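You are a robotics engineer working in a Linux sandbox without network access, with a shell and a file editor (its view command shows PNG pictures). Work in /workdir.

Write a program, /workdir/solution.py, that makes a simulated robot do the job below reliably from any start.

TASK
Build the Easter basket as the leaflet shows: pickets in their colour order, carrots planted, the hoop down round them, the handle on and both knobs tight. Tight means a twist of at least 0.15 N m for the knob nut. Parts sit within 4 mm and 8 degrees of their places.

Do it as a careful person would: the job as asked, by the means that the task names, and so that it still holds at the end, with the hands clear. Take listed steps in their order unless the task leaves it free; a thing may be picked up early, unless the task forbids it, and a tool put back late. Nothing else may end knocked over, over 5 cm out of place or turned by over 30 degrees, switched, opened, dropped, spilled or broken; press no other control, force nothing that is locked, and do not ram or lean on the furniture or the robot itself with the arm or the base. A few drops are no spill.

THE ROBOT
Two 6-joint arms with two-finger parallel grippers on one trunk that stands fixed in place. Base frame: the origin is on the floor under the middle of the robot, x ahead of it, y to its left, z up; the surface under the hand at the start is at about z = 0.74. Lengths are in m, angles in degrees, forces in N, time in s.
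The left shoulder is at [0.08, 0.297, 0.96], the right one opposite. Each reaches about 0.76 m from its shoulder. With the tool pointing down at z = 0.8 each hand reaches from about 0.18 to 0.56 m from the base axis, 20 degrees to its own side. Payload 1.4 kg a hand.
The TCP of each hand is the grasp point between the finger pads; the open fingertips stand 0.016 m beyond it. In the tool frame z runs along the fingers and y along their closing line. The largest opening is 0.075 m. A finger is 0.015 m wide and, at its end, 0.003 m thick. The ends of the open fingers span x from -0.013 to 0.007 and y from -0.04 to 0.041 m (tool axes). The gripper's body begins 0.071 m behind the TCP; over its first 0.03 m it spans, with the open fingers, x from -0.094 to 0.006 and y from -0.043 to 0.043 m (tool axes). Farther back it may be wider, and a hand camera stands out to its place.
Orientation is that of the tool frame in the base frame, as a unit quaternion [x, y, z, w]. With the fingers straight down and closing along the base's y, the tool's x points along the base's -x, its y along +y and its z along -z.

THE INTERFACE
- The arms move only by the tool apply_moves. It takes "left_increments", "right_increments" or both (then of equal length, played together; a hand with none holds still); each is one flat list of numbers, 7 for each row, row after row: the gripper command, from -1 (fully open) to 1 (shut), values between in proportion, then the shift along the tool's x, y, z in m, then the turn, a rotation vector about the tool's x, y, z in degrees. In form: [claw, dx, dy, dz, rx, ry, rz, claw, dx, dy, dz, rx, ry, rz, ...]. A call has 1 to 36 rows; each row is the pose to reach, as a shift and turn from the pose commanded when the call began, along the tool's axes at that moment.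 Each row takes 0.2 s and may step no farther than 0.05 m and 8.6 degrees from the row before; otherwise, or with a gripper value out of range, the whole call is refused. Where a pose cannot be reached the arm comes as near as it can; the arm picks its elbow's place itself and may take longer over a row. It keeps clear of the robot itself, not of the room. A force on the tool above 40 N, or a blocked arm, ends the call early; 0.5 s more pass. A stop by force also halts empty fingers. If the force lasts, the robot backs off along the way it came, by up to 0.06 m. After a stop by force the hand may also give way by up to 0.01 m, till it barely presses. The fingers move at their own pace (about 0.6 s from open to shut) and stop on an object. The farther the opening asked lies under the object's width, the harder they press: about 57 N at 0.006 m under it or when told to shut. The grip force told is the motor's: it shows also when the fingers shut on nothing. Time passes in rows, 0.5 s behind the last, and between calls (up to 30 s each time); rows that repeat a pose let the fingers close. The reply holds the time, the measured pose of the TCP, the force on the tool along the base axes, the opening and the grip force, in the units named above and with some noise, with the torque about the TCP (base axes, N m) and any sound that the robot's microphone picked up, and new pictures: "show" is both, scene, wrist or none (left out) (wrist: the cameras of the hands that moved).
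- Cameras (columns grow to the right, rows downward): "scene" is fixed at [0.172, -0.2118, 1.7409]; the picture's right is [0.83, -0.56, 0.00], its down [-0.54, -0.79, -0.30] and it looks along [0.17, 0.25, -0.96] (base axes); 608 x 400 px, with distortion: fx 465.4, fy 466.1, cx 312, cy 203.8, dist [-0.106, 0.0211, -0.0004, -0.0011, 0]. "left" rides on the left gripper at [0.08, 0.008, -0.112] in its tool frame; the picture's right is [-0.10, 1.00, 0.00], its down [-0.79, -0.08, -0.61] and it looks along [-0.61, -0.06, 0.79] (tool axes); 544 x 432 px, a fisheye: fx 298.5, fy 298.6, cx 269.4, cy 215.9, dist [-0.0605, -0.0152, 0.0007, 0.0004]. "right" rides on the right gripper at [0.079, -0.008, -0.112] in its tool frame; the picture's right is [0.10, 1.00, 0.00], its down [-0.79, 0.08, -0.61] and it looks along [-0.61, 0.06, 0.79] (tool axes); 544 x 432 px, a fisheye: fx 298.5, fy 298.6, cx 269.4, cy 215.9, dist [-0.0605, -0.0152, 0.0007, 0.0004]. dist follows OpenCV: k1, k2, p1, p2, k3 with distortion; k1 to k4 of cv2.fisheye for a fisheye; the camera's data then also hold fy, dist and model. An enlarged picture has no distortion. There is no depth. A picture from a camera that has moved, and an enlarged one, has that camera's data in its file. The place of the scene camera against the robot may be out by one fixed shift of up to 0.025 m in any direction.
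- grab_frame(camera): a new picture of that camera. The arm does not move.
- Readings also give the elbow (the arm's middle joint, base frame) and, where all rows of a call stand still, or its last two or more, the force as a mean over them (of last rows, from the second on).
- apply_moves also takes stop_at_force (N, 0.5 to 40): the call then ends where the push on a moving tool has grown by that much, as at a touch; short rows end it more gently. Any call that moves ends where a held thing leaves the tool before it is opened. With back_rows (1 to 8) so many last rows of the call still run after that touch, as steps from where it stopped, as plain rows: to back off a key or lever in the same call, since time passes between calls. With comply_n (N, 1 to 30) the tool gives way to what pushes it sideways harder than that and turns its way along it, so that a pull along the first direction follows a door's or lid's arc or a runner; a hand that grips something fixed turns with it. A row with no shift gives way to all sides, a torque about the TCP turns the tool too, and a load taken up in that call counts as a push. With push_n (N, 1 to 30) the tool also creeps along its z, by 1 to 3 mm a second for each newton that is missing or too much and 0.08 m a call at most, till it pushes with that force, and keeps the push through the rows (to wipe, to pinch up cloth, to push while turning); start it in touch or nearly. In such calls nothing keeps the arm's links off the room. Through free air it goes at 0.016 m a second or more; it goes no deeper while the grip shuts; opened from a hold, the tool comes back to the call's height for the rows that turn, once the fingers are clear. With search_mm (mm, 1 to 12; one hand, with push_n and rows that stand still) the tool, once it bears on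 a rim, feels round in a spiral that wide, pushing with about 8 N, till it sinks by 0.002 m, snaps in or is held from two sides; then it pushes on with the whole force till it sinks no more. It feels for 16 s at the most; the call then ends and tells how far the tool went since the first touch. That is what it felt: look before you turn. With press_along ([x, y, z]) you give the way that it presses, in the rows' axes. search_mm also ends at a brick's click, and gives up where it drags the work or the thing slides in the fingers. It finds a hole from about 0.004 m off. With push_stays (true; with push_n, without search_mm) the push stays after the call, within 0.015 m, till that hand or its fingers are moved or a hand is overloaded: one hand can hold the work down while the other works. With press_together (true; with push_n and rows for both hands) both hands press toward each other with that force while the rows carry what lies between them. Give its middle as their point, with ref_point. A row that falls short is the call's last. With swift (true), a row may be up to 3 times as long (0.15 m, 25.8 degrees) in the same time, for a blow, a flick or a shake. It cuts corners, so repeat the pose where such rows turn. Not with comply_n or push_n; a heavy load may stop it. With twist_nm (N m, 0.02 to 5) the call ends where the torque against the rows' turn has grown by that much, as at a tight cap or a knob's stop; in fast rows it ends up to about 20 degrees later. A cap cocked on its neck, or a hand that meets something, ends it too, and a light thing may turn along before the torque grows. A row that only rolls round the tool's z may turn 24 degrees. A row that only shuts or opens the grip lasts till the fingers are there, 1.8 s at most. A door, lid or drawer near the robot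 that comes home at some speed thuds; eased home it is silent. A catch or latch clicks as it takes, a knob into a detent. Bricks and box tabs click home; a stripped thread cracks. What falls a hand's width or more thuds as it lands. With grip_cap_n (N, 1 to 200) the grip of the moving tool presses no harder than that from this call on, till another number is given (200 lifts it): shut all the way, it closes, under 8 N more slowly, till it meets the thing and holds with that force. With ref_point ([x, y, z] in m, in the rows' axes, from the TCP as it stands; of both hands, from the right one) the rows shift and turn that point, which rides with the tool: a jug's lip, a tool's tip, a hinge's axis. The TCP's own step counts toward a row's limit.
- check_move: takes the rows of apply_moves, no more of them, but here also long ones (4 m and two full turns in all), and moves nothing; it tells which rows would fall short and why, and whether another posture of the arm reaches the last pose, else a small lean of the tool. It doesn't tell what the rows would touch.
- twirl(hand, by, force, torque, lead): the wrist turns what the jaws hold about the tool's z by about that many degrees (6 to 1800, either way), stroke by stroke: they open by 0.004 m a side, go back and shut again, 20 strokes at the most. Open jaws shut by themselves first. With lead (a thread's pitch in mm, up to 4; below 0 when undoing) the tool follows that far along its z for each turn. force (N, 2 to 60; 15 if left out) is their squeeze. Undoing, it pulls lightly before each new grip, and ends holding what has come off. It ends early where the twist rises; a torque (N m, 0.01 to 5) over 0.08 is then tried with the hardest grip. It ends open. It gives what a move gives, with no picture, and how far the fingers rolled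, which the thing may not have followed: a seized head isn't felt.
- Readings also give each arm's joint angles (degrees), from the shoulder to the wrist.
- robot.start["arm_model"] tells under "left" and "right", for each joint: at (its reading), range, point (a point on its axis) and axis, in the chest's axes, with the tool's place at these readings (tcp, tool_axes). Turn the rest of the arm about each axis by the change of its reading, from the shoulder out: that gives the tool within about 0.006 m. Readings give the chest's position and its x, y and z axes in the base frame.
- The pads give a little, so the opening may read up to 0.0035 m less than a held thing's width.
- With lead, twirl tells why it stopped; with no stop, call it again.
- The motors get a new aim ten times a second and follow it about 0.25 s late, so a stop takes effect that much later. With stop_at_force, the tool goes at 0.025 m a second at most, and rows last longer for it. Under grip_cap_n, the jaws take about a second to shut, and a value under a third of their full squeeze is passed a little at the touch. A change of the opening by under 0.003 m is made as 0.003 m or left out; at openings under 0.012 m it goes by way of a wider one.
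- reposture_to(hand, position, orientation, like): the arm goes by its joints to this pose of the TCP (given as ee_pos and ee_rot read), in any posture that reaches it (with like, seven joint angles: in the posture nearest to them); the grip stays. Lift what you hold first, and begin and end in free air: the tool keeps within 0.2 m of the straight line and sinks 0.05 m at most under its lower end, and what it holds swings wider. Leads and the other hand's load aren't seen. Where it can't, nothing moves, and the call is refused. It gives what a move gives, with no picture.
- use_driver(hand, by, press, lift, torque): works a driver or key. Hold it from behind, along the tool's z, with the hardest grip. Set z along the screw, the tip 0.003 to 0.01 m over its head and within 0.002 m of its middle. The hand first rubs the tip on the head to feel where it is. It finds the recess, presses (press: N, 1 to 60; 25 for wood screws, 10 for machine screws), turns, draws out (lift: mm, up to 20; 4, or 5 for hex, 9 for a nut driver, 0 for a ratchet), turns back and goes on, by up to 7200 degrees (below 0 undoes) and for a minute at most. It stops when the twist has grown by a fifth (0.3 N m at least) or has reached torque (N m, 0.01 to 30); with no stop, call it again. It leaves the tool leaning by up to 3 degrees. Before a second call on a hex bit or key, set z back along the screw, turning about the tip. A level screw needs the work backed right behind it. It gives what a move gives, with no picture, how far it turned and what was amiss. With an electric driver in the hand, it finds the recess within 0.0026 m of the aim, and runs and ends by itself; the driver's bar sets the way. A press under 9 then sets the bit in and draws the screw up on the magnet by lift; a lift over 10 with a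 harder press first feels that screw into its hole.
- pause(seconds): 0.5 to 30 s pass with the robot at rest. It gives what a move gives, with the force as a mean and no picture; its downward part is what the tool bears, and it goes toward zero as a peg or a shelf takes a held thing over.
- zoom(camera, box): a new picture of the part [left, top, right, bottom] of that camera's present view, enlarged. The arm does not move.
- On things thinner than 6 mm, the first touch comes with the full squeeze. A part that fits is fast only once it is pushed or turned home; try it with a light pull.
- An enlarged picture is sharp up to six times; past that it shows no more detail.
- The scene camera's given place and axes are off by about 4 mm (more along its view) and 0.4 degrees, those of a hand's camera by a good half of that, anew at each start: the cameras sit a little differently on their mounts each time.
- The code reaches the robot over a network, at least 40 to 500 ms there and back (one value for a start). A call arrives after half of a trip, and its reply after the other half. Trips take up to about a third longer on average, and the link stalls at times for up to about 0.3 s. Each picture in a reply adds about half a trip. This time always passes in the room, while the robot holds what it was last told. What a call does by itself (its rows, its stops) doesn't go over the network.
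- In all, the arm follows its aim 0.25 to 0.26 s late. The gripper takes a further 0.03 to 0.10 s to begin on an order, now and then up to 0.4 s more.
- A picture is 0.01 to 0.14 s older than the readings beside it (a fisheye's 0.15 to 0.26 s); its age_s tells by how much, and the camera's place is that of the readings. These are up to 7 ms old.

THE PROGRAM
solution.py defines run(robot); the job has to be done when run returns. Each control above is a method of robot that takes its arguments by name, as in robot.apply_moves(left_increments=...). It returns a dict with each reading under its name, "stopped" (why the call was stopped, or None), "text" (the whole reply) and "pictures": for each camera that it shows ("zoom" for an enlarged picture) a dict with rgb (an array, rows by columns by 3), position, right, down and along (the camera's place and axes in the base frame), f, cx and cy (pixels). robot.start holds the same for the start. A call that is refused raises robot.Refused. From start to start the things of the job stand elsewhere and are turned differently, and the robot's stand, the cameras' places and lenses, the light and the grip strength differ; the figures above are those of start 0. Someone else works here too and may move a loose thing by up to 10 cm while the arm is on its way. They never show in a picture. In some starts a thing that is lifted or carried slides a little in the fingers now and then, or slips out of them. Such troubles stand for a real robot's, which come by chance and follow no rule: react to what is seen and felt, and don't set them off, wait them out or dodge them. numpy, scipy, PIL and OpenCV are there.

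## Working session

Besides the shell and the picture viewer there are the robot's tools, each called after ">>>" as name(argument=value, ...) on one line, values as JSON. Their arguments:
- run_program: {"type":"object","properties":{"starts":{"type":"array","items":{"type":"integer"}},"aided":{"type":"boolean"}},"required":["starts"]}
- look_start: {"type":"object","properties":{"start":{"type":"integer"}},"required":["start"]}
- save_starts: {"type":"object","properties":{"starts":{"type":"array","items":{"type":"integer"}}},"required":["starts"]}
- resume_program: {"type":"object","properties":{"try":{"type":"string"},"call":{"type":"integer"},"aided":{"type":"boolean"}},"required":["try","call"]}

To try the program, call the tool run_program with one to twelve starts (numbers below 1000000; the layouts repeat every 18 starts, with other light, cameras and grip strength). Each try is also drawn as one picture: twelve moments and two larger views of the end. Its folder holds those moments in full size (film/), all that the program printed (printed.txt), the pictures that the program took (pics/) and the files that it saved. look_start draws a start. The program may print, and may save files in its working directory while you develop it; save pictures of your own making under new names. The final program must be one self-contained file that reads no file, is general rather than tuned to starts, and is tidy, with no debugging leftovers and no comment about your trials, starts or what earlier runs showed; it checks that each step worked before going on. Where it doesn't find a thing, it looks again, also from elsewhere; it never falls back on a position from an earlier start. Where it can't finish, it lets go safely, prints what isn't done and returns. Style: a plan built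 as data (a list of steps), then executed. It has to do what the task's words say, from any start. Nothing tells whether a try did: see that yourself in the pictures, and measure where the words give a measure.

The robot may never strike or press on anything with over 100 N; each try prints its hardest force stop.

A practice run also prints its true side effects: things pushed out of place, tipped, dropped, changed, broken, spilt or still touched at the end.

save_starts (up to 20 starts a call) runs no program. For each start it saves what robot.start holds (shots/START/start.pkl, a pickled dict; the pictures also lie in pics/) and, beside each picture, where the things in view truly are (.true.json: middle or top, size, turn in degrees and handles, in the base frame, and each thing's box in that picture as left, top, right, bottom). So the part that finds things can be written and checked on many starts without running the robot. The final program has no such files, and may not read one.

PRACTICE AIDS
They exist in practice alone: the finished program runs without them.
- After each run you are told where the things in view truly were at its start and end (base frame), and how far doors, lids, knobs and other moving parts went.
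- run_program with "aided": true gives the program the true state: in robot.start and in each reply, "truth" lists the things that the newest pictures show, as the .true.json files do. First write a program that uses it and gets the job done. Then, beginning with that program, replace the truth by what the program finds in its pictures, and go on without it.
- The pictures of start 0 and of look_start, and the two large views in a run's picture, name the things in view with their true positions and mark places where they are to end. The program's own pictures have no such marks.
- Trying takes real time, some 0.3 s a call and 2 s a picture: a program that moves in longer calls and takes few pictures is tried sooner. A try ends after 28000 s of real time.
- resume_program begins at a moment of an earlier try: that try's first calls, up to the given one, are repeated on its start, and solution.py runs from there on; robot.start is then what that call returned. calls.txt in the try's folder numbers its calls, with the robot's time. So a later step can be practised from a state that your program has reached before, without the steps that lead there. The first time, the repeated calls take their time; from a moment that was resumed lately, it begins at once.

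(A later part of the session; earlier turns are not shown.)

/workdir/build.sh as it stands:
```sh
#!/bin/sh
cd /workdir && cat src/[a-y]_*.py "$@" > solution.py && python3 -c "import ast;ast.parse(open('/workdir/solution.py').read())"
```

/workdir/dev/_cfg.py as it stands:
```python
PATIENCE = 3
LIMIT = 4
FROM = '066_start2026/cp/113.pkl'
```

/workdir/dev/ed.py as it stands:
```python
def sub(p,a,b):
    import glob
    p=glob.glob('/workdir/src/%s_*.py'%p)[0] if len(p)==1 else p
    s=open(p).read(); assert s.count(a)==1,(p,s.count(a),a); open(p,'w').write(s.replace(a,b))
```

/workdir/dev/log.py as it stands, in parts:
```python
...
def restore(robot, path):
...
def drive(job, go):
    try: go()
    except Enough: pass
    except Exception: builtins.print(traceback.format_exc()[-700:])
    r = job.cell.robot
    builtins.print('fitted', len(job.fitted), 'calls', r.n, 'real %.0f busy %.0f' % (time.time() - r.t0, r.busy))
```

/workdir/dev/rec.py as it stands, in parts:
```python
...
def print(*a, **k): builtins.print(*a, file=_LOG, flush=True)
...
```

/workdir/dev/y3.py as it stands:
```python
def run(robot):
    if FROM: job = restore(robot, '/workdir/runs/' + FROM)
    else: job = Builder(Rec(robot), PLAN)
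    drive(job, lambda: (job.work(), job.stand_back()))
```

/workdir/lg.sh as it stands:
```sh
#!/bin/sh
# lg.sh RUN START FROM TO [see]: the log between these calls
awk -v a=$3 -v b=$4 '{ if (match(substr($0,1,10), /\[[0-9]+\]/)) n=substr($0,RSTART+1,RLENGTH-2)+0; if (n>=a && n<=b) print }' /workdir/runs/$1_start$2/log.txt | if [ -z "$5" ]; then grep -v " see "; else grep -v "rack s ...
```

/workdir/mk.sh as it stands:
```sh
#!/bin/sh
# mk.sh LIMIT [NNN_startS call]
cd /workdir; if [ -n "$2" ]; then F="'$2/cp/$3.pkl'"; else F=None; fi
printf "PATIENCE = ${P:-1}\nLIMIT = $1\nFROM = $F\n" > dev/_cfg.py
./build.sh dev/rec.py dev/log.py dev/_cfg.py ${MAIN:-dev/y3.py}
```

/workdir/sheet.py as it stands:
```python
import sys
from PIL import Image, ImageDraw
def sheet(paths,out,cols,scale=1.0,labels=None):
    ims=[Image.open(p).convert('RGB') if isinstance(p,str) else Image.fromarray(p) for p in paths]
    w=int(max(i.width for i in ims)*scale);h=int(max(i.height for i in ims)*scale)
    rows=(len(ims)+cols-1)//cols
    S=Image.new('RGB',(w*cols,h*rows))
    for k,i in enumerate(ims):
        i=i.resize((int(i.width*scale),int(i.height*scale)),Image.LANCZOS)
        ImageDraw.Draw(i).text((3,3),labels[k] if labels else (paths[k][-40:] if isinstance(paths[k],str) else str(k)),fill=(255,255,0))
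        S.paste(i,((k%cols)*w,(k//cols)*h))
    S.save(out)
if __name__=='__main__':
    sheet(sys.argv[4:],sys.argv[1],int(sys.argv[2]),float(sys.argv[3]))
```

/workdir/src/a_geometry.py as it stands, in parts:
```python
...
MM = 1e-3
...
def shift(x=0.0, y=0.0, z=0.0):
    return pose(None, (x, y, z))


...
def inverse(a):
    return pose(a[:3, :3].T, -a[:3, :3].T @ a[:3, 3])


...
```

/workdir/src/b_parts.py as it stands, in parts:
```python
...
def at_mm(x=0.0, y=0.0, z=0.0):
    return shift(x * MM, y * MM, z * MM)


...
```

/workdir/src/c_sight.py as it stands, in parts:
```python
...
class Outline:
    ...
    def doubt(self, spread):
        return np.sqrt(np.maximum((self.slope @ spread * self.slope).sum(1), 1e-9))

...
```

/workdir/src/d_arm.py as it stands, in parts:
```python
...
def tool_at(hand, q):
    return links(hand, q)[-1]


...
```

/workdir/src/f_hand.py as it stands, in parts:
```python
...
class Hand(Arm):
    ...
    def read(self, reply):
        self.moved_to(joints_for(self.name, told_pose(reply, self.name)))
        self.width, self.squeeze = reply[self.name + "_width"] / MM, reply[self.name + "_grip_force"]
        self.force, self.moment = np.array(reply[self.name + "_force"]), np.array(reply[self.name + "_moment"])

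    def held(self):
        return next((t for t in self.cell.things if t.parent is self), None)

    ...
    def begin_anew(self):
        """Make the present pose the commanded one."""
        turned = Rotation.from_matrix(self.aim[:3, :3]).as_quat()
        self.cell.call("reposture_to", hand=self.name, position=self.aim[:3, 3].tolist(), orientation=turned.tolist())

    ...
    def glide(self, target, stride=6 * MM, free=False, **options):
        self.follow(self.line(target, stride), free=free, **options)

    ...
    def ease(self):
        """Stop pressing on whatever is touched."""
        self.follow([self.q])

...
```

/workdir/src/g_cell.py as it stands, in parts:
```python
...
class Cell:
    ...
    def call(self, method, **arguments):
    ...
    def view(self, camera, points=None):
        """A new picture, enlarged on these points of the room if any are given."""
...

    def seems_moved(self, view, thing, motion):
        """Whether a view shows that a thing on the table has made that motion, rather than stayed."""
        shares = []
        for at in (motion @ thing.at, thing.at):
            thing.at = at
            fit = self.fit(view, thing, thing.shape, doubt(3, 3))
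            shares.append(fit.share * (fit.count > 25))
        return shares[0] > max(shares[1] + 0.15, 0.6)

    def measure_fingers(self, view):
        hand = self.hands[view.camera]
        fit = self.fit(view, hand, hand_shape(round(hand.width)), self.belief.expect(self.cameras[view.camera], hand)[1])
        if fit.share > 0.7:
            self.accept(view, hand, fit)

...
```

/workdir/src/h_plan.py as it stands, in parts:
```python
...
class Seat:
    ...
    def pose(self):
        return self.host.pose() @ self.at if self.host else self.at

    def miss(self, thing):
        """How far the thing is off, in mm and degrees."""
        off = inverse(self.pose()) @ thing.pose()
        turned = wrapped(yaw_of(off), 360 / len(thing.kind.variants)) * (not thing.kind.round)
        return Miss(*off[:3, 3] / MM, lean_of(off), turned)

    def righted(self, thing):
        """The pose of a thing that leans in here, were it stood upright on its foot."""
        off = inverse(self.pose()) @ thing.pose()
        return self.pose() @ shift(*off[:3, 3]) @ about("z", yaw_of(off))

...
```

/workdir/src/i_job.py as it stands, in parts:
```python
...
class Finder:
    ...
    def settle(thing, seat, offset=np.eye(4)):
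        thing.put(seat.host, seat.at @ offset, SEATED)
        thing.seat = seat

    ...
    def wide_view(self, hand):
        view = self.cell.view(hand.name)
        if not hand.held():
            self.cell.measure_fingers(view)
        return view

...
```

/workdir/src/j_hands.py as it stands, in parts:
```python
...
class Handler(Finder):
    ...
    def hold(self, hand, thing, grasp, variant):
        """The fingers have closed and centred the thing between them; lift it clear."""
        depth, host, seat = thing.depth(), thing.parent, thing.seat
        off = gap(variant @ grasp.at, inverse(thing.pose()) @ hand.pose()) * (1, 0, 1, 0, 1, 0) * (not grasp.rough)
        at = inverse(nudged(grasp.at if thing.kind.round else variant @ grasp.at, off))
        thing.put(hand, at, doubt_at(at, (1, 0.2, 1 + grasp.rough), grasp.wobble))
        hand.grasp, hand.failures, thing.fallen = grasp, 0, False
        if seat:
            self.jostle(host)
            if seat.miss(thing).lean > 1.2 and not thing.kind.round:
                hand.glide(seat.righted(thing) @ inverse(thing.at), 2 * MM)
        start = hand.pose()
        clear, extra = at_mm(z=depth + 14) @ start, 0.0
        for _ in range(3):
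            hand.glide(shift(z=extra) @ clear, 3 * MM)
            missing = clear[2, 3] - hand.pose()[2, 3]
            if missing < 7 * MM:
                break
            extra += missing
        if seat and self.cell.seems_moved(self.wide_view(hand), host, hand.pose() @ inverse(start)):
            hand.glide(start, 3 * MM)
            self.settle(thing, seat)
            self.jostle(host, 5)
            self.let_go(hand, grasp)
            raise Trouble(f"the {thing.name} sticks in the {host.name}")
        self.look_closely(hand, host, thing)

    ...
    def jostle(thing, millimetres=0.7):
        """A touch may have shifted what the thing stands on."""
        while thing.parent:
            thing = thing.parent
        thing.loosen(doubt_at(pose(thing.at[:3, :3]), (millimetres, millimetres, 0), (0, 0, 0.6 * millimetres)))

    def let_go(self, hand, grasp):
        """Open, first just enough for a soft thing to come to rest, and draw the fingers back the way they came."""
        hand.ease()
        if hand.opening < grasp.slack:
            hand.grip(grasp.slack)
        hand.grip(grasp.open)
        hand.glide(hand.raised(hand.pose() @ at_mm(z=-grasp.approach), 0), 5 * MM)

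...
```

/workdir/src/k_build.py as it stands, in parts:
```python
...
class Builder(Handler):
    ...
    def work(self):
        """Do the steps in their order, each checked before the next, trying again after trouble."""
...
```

>>> resume_program(try="066_start2026", call=113)

```text
start 2026: the program ran to its end; ended at 320 s after 55 calls; force stops 0; side effects: none; picture: runs/069_start2026/film.png
truly, at the start (base frame, m): basket base middle [0.545, 0.052, 0.816], turned -57.0 degrees; pink picket middle [0.604, 0.276, 0.791], turned -105.0 degrees; yellow picket middle [0.548, 0.237, 0.791], turned -105.0 degrees; blue picket middle [0.519, 0.298, 0.791], turned -105.0 degrees; lilac picket middle [0.647, 0.264, 0.791], turned -105.0 degrees; lilac picket middle [0.591, 0.225, 0.791], turned -105.0 degrees; blue picket middle [0.562, 0.287, 0.791], turned -105.0 degrees; yellow picket middle [0.506, 0.248, 0.791], turned -105.0 degrees; pink picket middle [0.633, 0.214, 0.791], turned -105.0 degrees; felt carrot middle [0.359, 0.303, 0.798], turned -83.0 degrees; felt carrot middle [0.366, 0.247, 0.798], turned -83.0 degrees; felt carrot middle [0.372, 0.192, 0.798], turned -83.0 degrees; basket hoop middle [0.575, -0.202, 0.747], turned 50.0 degrees; basket handle middle [0.389, -0.004, 0.757], turned 73.0 degrees; knob nut middle [0.307, -0.196, 0.752], turned 85.0 degrees; knob nut middle [0.411, -0.13, 0.752], turned -145.0 degrees
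truly, at the end (base frame, m): basket base middle [0.491, 0.026, 0.816], turned -90.0 degrees; pink picket middle [0.604, 0.276, 0.791], turned -105.0 degrees; yellow picket middle [0.548, 0.236, 0.791], turned -105.0 degrees; blue picket middle [0.45, 0.009, 0.791], turned -90.0 degrees; lilac picket middle [0.647, 0.264, 0.791], turned -105.0 degrees; lilac picket middle [0.446, -0.022, 0.791], turned -90.0 degrees; blue picket middle [0.562, 0.287, 0.791], turned -105.0 degrees; yellow picket middle [0.447, 0.041, 0.791], turned 90.0 degrees; pink picket middle [0.448, 0.072, 0.792], turned 91.0 degrees; felt carrot middle [0.359, 0.303, 0.798], turned -83.0 degrees; felt carrot middle [0.366, 0.247, 0.798], turned -83.0 degrees; felt carrot middle [0.372, 0.192, 0.798], turned -83.0 degrees; basket hoop middle [0.575, -0.202, 0.747], turned 50.0 degrees; basket handle middle [0.389, -0.004, 0.757], turned 73.0 degrees; knob nut middle [0.307, -0.196, 0.752], turned 85.0 degrees; knob nut middle [0.411, -0.13, 0.752], turned -145.0 degrees
fitted 4 calls 168 real 178 busy 170
```

```bash
cd /workdir && ./lg.sh 069 2026 144 175 see | cut -c1-170 | head -60
```

```text
 [144] see l pink picket share 0.99/0.99 n 60 moved [-0.1 0. -0.1 -0.1 -0.1 0.]
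[145] t278 l grip 0 F [0.6 -1.1 2.3] w 4.2 52.2
== JAM
[146] t280 l glide z88.1 err [-2.4 0.7 0.6 0.1 0.1 0.1] F [-5.1 1. 0.2] w 4.2 52.4
[147] t281 l glide z88.7 err [0.3 -0.2 0.9 0.1 0. 0.] F [0.1 0. -0.7] w 4.2 52.0
[148] t284 l glide z116.1 err [0.1 -0.1 -0.2 0.1 -0. -0.] F [-0.3 -0.2 -1.2] w 4.2 52.0
 [150] see l pink picket share 1.00/1.00 n 62 moved [0.3 -0.2 -0.3 -0.3 0.1 -0.3]
== LOWER left pink picket base [0.448 0.065 0.747]
[152] t298 l travel [0.448 0.065 0.857] err [1.7 2.4 1.4 -0.2 0. 0.1] F [0.5 0. 1.3] w 4.2 51.0
 [153] see l base share 0.98/0.99 n 298 moved [1. -0.2 -0.2 -0. -0.1 0.]
 [153] see l pink picket share 0.98/0.98 n 63 moved [0.6 -0.2 -0.4 -0.1 -0.2 -0.4]
 [153] see l hoop share 0.80/0.80 n 336 moved [0.2 -0. -0.4 0. -0. 0.]
 [153] see l hoop share 0.78/0.78 n 335 moved [0.6 0.8 -0.1 0. -0. -0.3]
 [153] see l handle share 0.98/0.98 n 218 moved [0.2 0.1 -0.1 0. 0. -0.1]
 [153] see l knob nut share 0.98/0.98 n 31 moved [0.3 -0.3 0.1 -0. 0. 0.1]
[156] t305 r travel [0.256 -0.037 0.95] err [1.6 0.8 -3.8 0.8 -0.4 0.] F [0.1 2.5 0.3] w 75.0 0.0
[157] t306 l glide z114.5 err [-0.1 -0.7 -0.1 -0.1 -0.1 -0.1] F [0.2 -0.4 0.3] w 4.2 51.6
 [158] see r base share 0.99/0.99 n 108 moved [-0.3 0.4 0.8 0. 0.1 0.]
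 [158] see r pink picket share 0.97/0.97 n 69 moved [1. -0.1 -2. -0.1 -0.8 -0.]
 [159] see l base share 1.00/1.00 n 51 moved [0.1 0.2 0.7 -0. 0.1 0.]
 [159] see l pink picket share 0.98/0.98 n 50 moved [1. 0.3 0.5 0.2 -0.1 -0.3]
[160] t309 l glide z94.9 err [0.2 -0.8 0.6 -0.1 -0.2 -0.2] F [-2.1 1. 1.6] w 4.2 52.0
[161] t310 l glide z87.9 err [0.5 -0.7 1.1 0.1 -0. 0.1] F [2.7 -0.8 3.8] w 4.2 51.6
 miss [-0.7 -0.3 -1.9 0.1 -0.1]
[163] t312 l grip 19 F [-1.6 0.4 -0.4] w 19.2 0.0
[164] t314 l glide z126.4 err [-0.7 -0.8 -0.2 -0.1 -0.1 -0.2] F [1.5 -2.4 -0.8] w 19.2 0.1
 [165] see l base share 0.97/0.98 n 299 moved [0.1 -0.8 0.8 -0.1 0.1 0.]
 [165] see l pink picket share 0.96/0.96 n 57 moved [-0.1 -0.3 0. -1.3 -0.7 1.6]
 [165] see l hoop share 0.83/0.83 n 274 moved [0.5 -0.2 -0.1 0. 0. 0.1]
 [165] see l hoop share 0.82/0.82 n 274 moved [0.8 0.3 0.1 0. -0. -0.1]
 [165] see l handle share 0.98/0.98 n 172 moved [0.3 0.1 -0.1 -0. 0.1 -0.1]
 [165] see l knob nut share 1.00/1.00 n 30 moved [-0.2 0. -0.1 0. -0. -0.]
FITTED ('pink picket', array([0.1, 0.3, -0. , 1.5, 1.6]))
== INSPECT
[166] t319 r travel [0.483 -0.086 0.992] err [1.3 -1.2 -1.3 0.6 0.5 -0.2] F [-3.6 0.5 -0.6] w 75.0 0.0
 [167] see r base share 0.92/0.93 n 238 moved [1.4 -1.7 -3.5 -0.1 0.1 0.]
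 [167] see r handle share 0.96/0.96 n 96 moved [0. 0.7 0.7 0.1 0. -0.1]
 [168] see r yellow picket share 0.81/0.81 n 18 moved [0.1 -0.2 0.3 0.1 -0.2 -0.2]
 [168] see r yellow picket share 0.81/0.81 n 18 moved [0. -0. 0. 0.3 -0.4 -0.1]
 [168] see r blue picket share 1.00/1.00 n 27 moved [-0.1 0.3 0.1 -0.1 -0.5 -0.7]
 [168] see r lilac picket share 0.95/0.95 n 80 moved [0.2 0.4 0.4 -0.2 0.1 0.]
== NO WITNESS
 worst [0.1 0.8 0.3 3.2 1.6] carrots [] 
CHECKPOINT 168 fitted 4 real 178
```

```bash
cd /workdir && cat lg.sh; grep "\[149\]\|\[144\]\|\[150\]" runs/069_start2026/log.txt; grep -h "see l picket rack\|see r picket rack" runs/068_start2026/log.txt | head -20
```

```text
#!/bin/sh
# lg.sh RUN START FROM TO [see]: the log between these calls
awk -v a=$3 -v b=$4 '{ if (match(substr($0,1,10), /\[[0-9]+\]/)) n=substr($0,RSTART+1,RLENGTH-2)+0; if (n>=a && n<=b) print }' /workdir/runs/$1_start$2/log.txt | if [ -z "$5" ]; then grep -v " see "; else grep -v "rack share"; fi | sed 's/  */ /g; s/ M \[[^]]*\]//; s/\[ /[/g; s/ \]/]/g' | cut -c1-140
   [144] see l picket rack share 1.00/1.00 n 26 moved [-0.3  0.1  0.  -0.   0.  -0. ]
   [144] see l pink picket share 0.99/0.99 n 60 moved [-0.1  0.  -0.1 -0.1 -0.1  0. ]
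   [149] see l picket rack share 0.99/0.99 n 154 moved [ -1.4  -1.3 -25.2  -0.7   0.4   0.4]
   [149] see l picket rack share 0.99/0.99 n 154 moved [-0.4 -1.1  0.7 -0.5 -0.   0.2]
   [150] see l picket rack share 1.00/1.00 n 43 moved [-1.   0.2  0.   0.   0.1  0.3]
   [150] see l pink picket share 1.00/1.00 n 62 moved [ 0.3 -0.2 -0.3 -0.3  0.1 -0.3]
   [116] see l picket rack share 1.00/1.00 n 32 moved [ 0.6 -0.3  0.4 -0.  -0.1  0. ]
   [118] see l picket rack share 1.00/1.00 n 15 moved [ 0.4  1.1  0.1 -0.  -0.1  0.2]
   [124] see l picket rack share 1.00/1.00 n 34 moved [ 0.1 -0.2  2.2  0.  -0.8  0.2]
   [125] see l picket rack share 1.00/1.00 n 19 moved [ 1.8 -0.3  0.5 -0.  -0.1  0.1]
   [127] see l picket rack share 0.97/0.97 n 95 moved [-0.1  0.2  0.5  0.   0.2 -0.1]
   [130] see r picket rack share 0.98/0.99 n 84 moved [-3.3  0.8 -0.8 -0.2  0.2  0.2]
   [131] see l picket rack share 1.00/1.00 n 53 moved [-0.4  0.5 -0.3 -0.1 -0.  -0. ]
   [137] see l picket rack share 0.91/0.91 n 115 moved [-0.   0.2  0.5  0.   0.1  0. ]
   [140] see l picket rack share 1.00/1.00 n 151 moved [-0.7 -0.3  0.  -0.1  0.  -0.1]
   [142] see l picket rack share 1.00/1.00 n 35 moved [-0.5  1.2  0.5  0.1  0.1  0.1]
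   [144] see l picket rack share 1.00/1.00 n 28 moved [-0.1  0.3  0.1  0.   0.  -0. ]
   [147] see l picket rack share 0.84/0.84 n 141 moved [ -0.4  -1.5 -23.6   1.1   2.2   0.5]
   [147] see l picket rack share 1.00/1.00 n 150 moved [-0.  -0.4  0.4 -0.5  0.1  0. ]
   [148] see l picket rack share 1.00/1.00 n 44 moved [-0.4  0.5  0.1  0.   0.1 -0. ]
   [167] see r picket rack share 0.91/0.94 n 143 moved [ 1.1 -0.9 -0.3 -0.1  0.  -0.1]
```

```bash
cd /workdir && python3 - <<'EOF'
import sys,re
sys.path.insert(0,'dev')
from ed import sub
s=open('src/g_cell.py').read()
a=s.index('    def seems_moved'); b=s.index('    def measure_fingers')
s=s[:a]+'''    def seems_lifted(self, view, seat, height):
        """Whether a view shows that the host of a seat has been lifted by about that height."""
        host, fits = seat.host, []
        for at in (shift(z=height) @ host.at, host.at):
            host.at = at
            fits.append(self.fit(view, host, host.shape, doubt(3, 3)))
        fit = max(fits, key=lambda fit: fit.share * (fit.count > 25))
        seen = self.cameras[view.camera].pose() @ fit.place @ seat.at
        return fit.count > 25 and fit.share > 0.6 and seen[2, 3] - seat.pose()[2, 3] > height / 2

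'''+s[b:]
open('src/g_cell.py','w').write(s)
sub('j', "self.cell.seems_moved(self.wide_view(hand), host, hand.pose() @ inverse(start))", "self.cell.seems_lifted(self.wide_view(hand), seat, clear[2, 3] - start[2, 3])")
EOF
sed -n 1,25p dev/q2.py; ls dev | tr '\n' ' '
```

```text
import sys, os; os.makedirs('/tmp/q', exist_ok=True); os.chdir('/tmp/q')
exec(open('/workdir/solution.py').read()); P=builtins.print
class R: start = {}; Refused = Exception
def why(job, th, seat, tag):
    G=th.kind.grasps; V=th.kind.variants
    for h in job.hands:
        c=reach_costs(h,[seat],G,V)[0]; cl=job.cell.cloud(h,th); out=[]
        for g in range(len(G)):
            vs=[v for v in range(len(V)) if np.isfinite(c[g,v])]
            if vs:
                cs=[c[g,v]+crowding(job.cell,h,th,seat,G[g],V[v],cl) for v in vs]
                out.append('%d%s:%.1f'%(g,'*'*G[g].rough,min(cs)))
        P('  ',tag,h.name,' '.join(out))
for f in sys.argv[1:]:
    job = restore(R, '/workdir/runs/' + f); b = job.base
    k=min(job.undone()); todo=[g for g in job.seats[k] if g not in job.fitted]
    g,th=job.next_part(todo)
    P(f,'base',b.pose()[:2,3],'%.0f'%yaw_of(b.pose()),th.name,th.pose()[:3,3],'in',th.parent and th.parent.name,'goal',g.pose()[:3,3], [(t.name,t.pose()[:2,3].round(2).tolist(),round(yaw_of(t.pose()))) for t in job.loose[1:3]])
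    if th.parent in job.hands:
        h=th.parent; gr=copy.copy(h.grasp); gr.at=inverse(th.at); P('  held', (gap(h.grasp.at, gr.at)/U6).round(1), 'slack now', h.slack(h.pose()))
        P('  ', reach_costs(h,[g],[gr],th.kind.variants,0)[0,0].round(1), [round(crowding(job.cell,h,th,g,gr,v,job.cell.cloud(h,th)),1) for v in th.kind.variants])
    else:
        for t in job.spare(g): why(job,t,Seat(None,t.pose(),[t.depth()]),'from %s'%t.pose()[:2,3])
    why(job,th,g,'to')
_cfg.py a1.py a2.py a3.py a4.py b1.py b2.py b3.py c1.py c2.py c3.py c4.py cal.pkl cam0.py d1.py ds.pkl dv.py e1.py e2.py e3.py e4.py ed.py f1.py f2.py f3.py g1.py h1.py h2.py h3.py h4.py h5.py h6.py h7.py h8.py h9.py hk1.py k1.py k2.py k3.py k4.py k5.py kin0.py lf.py log.py m1.py m2.py m3.py m4.py m5.py probe.npy probe2.pkl q1.py q10.py q11.py q12.py q13.py q2.py q20.py q3.py q4.py q5.py q6.py q7.py q8.py q9.py rec.py replay.py s1.py s2.py s3.py s4.py s5.py s6.py s7.py s8.py s9.py setup.py sv t1.py t2.py t3.py t4.py t5.py t6.py t7.py t8.py ts.py tw.py txt.py u1.py u2.py u3.py u4.py views.pkl w1.py w2.py w3.py w4.py w5.py w6.py w7.py w8.py x1.py x2.py x3.py x4.py x5.py xlib.py y1.py y10.py y2.py y3.py y4.py y5.py y6.py y7.py y8.py y9.py 
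```

```bash
cd /workdir && cat > dev/y10.py <<'EOF'
def run(robot):
    job = restore(robot, '/workdir/runs/066_start2026/cp/150.pkl')
    def go():
        hand = job.hands[0]; job.cell.call('pause', seconds=0.5); hand.aim = tool_at('left', hand.q); hand.begin_anew(); hand.ease()
        thing = hand.held(); seat = min(job.rack_slots, key=lambda s: np.linalg.norm((s.pose() - thing.pose())[:2, 3]))
        job.picket_rack.found = True
        up = job.cell.seems_lifted(job.wide_view(hand), seat, 0.027); builtins.print('lifted', up, seat.miss(thing))
        start = seat.righted(thing) @ at_mm(z=-seat.miss(thing).height) @ inverse(thing.at)
        hand.glide(start, 3 * MM); job.settle(thing, seat); job.jostle(seat.host, 5); job.let_go(hand, hand.grasp)
        job.work()
    drive(job, go)
EOF
P=3 MAIN=dev/y10.py ./mk.sh 4
```

```text
(no output)
```

>>> resume_program(try="066_start2026", call=146)

```text
start 2026: the program ran to its end; ended at 479 s after 130 calls; force stops 0; side effects: none; picture: runs/070_start2026/film.png
truly, at the start (base frame, m): basket base middle [0.545, 0.052, 0.816], turned -57.0 degrees; pink picket middle [0.604, 0.276, 0.791], turned -105.0 degrees; yellow picket middle [0.548, 0.237, 0.791], turned -105.0 degrees; blue picket middle [0.519, 0.298, 0.791], turned -105.0 degrees; lilac picket middle [0.647, 0.264, 0.791], turned -105.0 degrees; lilac picket middle [0.591, 0.225, 0.791], turned -105.0 degrees; blue picket middle [0.562, 0.287, 0.791], turned -105.0 degrees; yellow picket middle [0.506, 0.248, 0.791], turned -105.0 degrees; pink picket middle [0.633, 0.214, 0.791], turned -105.0 degrees; felt carrot middle [0.359, 0.303, 0.798], turned -83.0 degrees; felt carrot middle [0.366, 0.247, 0.798],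 turned -83.0 degrees; felt carrot middle [0.372, 0.192, 0.798], turned -83.0 degrees; basket hoop middle [0.575, -0.202, 0.747], turned 50.0 degrees; basket handle middle [0.389, -0.004, 0.757], turned 73.0 degrees; knob nut middle [0.307, -0.196, 0.752], turned 85.0 degrees; knob nut middle [0.411, -0.13, 0.752], turned -145.0 degrees
truly, at the end (base frame, m): basket base middle [0.491, 0.025, 0.816], turned -90.0 degrees; pink picket middle [0.601, 0.277, 0.791], turned -104.0 degrees; yellow picket middle [0.545, 0.237, 0.791], turned -104.0 degrees; blue picket middle [0.45, 0.009, 0.791], turned -90.0 degrees; lilac picket middle [0.643, 0.266, 0.791], turned -105.0 degrees; lilac picket middle [0.446, -0.022, 0.791], turned -90.0 degrees; blue picket middle [0.558, 0.288, 0.791], turned -104.0 degrees; yellow picket middle [0.445, 0.04, 0.791], turned 90.0 degrees; pink picket middle [0.449, 0.071, 0.792], turned 90.0 degrees; felt carrot middle [0.359, 0.303, 0.798], turned -83.0 degrees; felt carrot middle [0.366, 0.247, 0.798], turned -83.0 degrees; felt carrot middle [0.372, 0.192, 0.798], turned -83.0 degrees; basket hoop middle [0.575, -0.202, 0.747], turned 50.0 degrees; basket handle middle [0.389, -0.004, 0.757], turned 73.0 degrees; knob nut middle [0.307, -0.196, 0.752], turned 85.0 degrees; knob nut middle [0.411, -0.13, 0.752], turned -145.0 degrees
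lifted False Miss(x=np.float64(4.3532571076259625), y=np.float64(-1.329584398395478), height=np.float64(42.519059948111334), lean=np.float64(4.625370064681097), turn=np.float64(0.7111880402909492))
fitted 4 calls 280 real 364 busy 350
```

```bash
cd /workdir && head -12 runs/070_start2026/log.txt | cut -c1-160; ./tr.sh 070
```

```text
   [154] see l picket rack share 1.00/1.00 n 152 moved [ -2.8  -2.6 -25.9  -0.6   0.1   0.4]
   [154] see l picket rack share 1.00/1.00 n 152 moved [-2.6 -2.2  0.3 -0.4 -0.3  0.2]
== RIGHT pink picket [ 4.4 -1.3 42.5  4.6  0.7]
[155] t290 l glide z88.2 err [ 1.5  0.3 22.3  1.2 -0.1  0.4] F [-3.9 -0.3  6.6] M [0.12 0.1  0.04] w 4.0 52.6
[157] t292 l grip 19  F [-2.9  0.4 -0.4] M [ 0.01  0.   -0.03] w 18.8 0.1
[158] t295 l glide z150.7 err [ 0.8  1.  -0.4  0.2 -0.1  0. ] F [ 0.9 -0.1 -1.1] M [ 0.   -0.03 -0.02] w 18.8 0.0
CHECKPOINT 158 fitted 3 real 20
== TAKE left pink picket tilt 10 [0.507 0.243 0.746]
[159] t299 l travel [0.506 0.235 0.866] err [ 2.7 -0.8  2.6  0.5  0.2  0.2] F [-0.5  1.3  1.1] M [-0.04  0.02 -0.03] w 18.8 0.0
   [160] see l picket rack share 0.97/0.97 n 153 moved [-3.  -0.1  0.2 -0.1 -0.1  0.6]
   [160] see l pink picket share 0.96/1.00 n 60 moved [-0.6 -4.2  0.   1.3  2.8  2. ]
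   [160] see l carrot rack share 0.98/0.99 n 78 moved [ 0.3  0.3 -0.3  0.  -0.1 -0. ]
070_start2026: l:pink b20 !!235(the pink picket does not go down.) >stop l:pink+ nw | calls 280
```

```bash
cd /workdir && ./lg.sh 070 2026 160 200 see | head -70; python3 sheet.py v/a.png 3 0.7 runs/070_start2026/ov/154.jpg runs/070_start2026/ov/17[6-9].jpg runs/070_start2026/ov/18[0-3].jpg
```

```text
 [160] see l pink picket share 0.96/1.00 n 60 moved [-0.6 -4.2 0. 1.3 2.8 2.]
[161] t300 l glide z126.2 err [1.1 -1.6 -0.3 0.1 -0. -0.] F [-1.6 -0.4 0.2] w 18.8 0.1
 [162] see l pink picket share 1.00/1.00 n 57 moved [0.4 -0.8 0.2 -0.8 -0.6 -0.2]
[163] t302 l glide z106.6 err [1.1 -0.5 1.7 0. 0.2 -0.2] F [5.8 -0.8 0.1] w 18.8 0.2
 [164] see l pink picket share 0.94/0.98 n 61 moved [-0. -0.8 0.1 -0.2 0.9 -1.9]
[165] t304 l glide z88.7 err [-0.8 0.1 -0.9 -0.2 0.1 -0.] F [-0.5 -0.7 0.4] w 18.8 0.1
 [166] see l pink picket share 0.94/0.99 n 61 moved [0.3 -0.2 0.8 0.5 0.1 -0.3]
[167] t306 l glide z88.4 err [-0.6 -0. -0.8 0. -0.2 0.] F [-5.3 0.6 0.1] w 18.8 0.0
[168] t307 l grip 0 F [-4. -0.1 0.8] w 4.0 52.0
== RIGHT pink picket [-0.6 -5.1 -0. 6.7 -0.]
[169] t310 l glide z88.7 err [-0.1 0.8 1.4 0.1 0.2 -0.2] F [0.2 0.8 1.1] w 4.0 52.0
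[170] t312 l glide z116.8 err [-0.2 -0.4 -0.8 0.1 0. 0.1] F [-1.1 -0.1 -2.9] w 4.0 52.3
 [172] see l pink picket share 1.00/1.00 n 61 moved [3.6 -0.2 3.2 0.6 -2.2 0.4]
== LOWER left pink picket base [0.448 0.065 0.747]
[174] t327 l travel [0.448 0.064 0.856] err [2.3 2.4 1. -0.1 0. -0.2] F [-1.2 0.3 -1.1] w 4.0 52.0
 [175] see l base share 0.98/0.99 n 288 moved [1. -0.4 -0.3 -0.1 -0.1 0.1]
 [175] see l pink picket share 0.92/0.92 n 67 moved [-3.9 0.3 6.5 0.4 1.2 0.4]
 [175] see l hoop share 0.87/0.87 n 276 moved [0.2 -0. -0.3 0. 0. 0.]
 [175] see l handle share 0.99/0.99 n 204 moved [0.1 -0. -0.1 0. 0. -0.1]
[176] t331 r travel [0.256 -0.037 0.95] err [1.6 -0.4 -0.2 -0. 0.1 0.3] F [1.5 1.7 0.2] w 75.0 0.1
[177] t332 l glide z113.6 err [-0.2 0.6 -0.2 0.1 -0.1 -0.1] F [-3.7 2.7 -1.1] w 4.0 51.7
 [178] see r base share 0.98/0.98 n 109 moved [-0.8 0.5 0.5 0. 0.1 -0.]
 [178] see r pink picket share 0.94/0.94 n 84 moved [-6.5 0.8 12.2 0.1 0.7 0.]
 [179] see l base share 1.00/1.00 n 33 moved [0.2 -0.1 0.5 -0. 0. 0.1]
 [179] see l pink picket share 0.99/0.99 n 55 moved [0.9 -0.2 0.3 0. -0.1 -0.5]
[180] t336 l glide z80.7 err [-0.2 1.9 8.8 -0.1 0. -0.3] F [0.9 0.3 6.] w 4.0 52.0
 BLOCKED 1 [2. 0.1 0.3] aim [-0.1 0.1 0.]
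[181] t337 l glide z101.7 err [0.8 -0.5 0.9 -0.4 -0.1 0.1] F [-1.1 0.1 -1.7] w 4.0 52.0
 [182] see r base share 0.99/0.99 n 109 moved [-0.2 0.3 0.3 -0. 0. 0.]
 [182] see r pink picket share 0.69/0.69 n 86 moved [-0.7 0.1 -0.1 -0.1 -0.2 -0.3]
 [182] see r pink picket share 0.95/0.95 n 59 moved [0.5 -1.3 1.2 -1.6 -1.2 -1.3]
 [183] see l base share 1.00/1.00 n 41 moved [0.2 -0.6 0.7 -0.1 0. 0.1]
 [183] see l pink picket share 0.96/0.96 n 54 moved [0.7 -0.1 0.3 -0.1 -0.1 -0.2]
[184] t340 l glide z79.8 err [3.5 1.6 15.9 -1.4 0.2 0.1] F [-1.6 2. 5.5] w 4.0 52.1
 BLOCKED 2 [1.3 -5.2 -0.] aim [0. -0.2 -0.]
[185] t341 l glide z95.8 err [0.2 1.2 1.8 -0.2 0.3 -0.1] F [0. 0.1 1.1] w 4.0 51.8
[186] t343 l glide z79.8 err [2.8 0.9 15.7 -0.9 0.3 0.1] F [3.5 -1.4 7.7] w 4.0 51.6
 BLOCKED 3 [0.5 -3.8 -0.1] aim [-0. -0.2 -0.]
[187] t344 l glide z100.8 err [-1.1 0.1 -0.8 0.1 0.3 -0.1] F [-0.2 0.1 -2.8] w 4.0 52.2
 [188] see r base share 0.99/0.99 n 106 moved [-0.5 0.4 0.2 0. 0. -0.]
 [188] see r pink picket share 0.94/0.94 n 94 moved [0.4 0.1 -0.4 0. -0.2 -0.]
 [189] see l base share 1.00/1.00 n 41 moved [0.6 -0.4 0.3 -0. -0. 0.1]
 [189] see l pink picket share 0.98/0.98 n 55 moved [0.4 -0. 0.2 -0. -0.1 -0.1]
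[190] t347 l glide z79.7 err [-0.2 0.2 16.2 -0.2 0.3 0.1] F [-0.1 0.2 8.5] w 4.0 51.7
 BLOCKED 4 [-0.5 0.4 -0.] aim [0.3 -0.1 -0.]
[191] t348 l glide z95.7 err [-1.7 1.8 1.5 0.1 0.5 0.2] F [0.6 -0.2 0.8] w 4.0 52.0
[192] t349 l glide z79.7 err [0.8 1.2 14.5 -0.4 0.1 -0.1] F [1.8 -1. 8.8] w 4.0 52.1
 BLOCKED 5 [0.6 -1. 0.1] aim [0.3 -0.1 0.]
[193] t350 l glide z95.7 err [-0.6 2.7 -0.7 -0.1 0.3 -0.2] F [-5.2 4.3 -1.] w 4.0 51.8
[194] t352 l glide z79.7 err [0.6 1.5 13.8 -0.4 0.2 -0.1] F [2.3 -1. 7.1] w 4.0 51.1
 BLOCKED 6 [1. -0.3 0.1] aim [-0.2 -0.4 -0.]
[195] t353 l glide z100.7 err [-0.6 1.1 -1.2 0.1 0.2 -0.] F [-7.5 5.5 -0.6] w 4.0 51.8
 [196] see r base share 0.99/0.99 n 108 moved [0.2 0.4 0.3 -0. 0. -0.]
 [196] see r pink picket share 0.94/0.94 n 94 moved [-0.5 -0.3 -0.7 -0.2 0.1 -0.]
 [197] see l base share 1.00/1.00 n 42 moved [0.3 -0.2 0.1 -0. 0. 0.1]
 [197] see l pink picket share 0.99/0.99 n 56 moved [0.9 0.1 0.4 0.1 -0.1 -0.1]
[198] t355 l glide z80.0 err [0.2 0.6 14.4 -0.6 0.2 0.1] F [2.8 -1.7 8.5] w 4.0 52.3
 BLOCKED 7 [-0.6 -0.5 -0.1] aim [0.4 0.2 -0.]
[199] t356 l glide z96.0 err [-1.7 2.7 -0.7 0.2 0.7 0.] F [-6.7 3.8 -1.4] w 4.0 52.2
[200] t358 l glide z80.0 err [2.7 0.6 13.2 -0.8 0. -0.2] F [1.7 0.2 6.3] w 4.0 52.4
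 BLOCKED 8 [-0.1 -2.5 0.2] aim [0.4 0.2 -0.]
```

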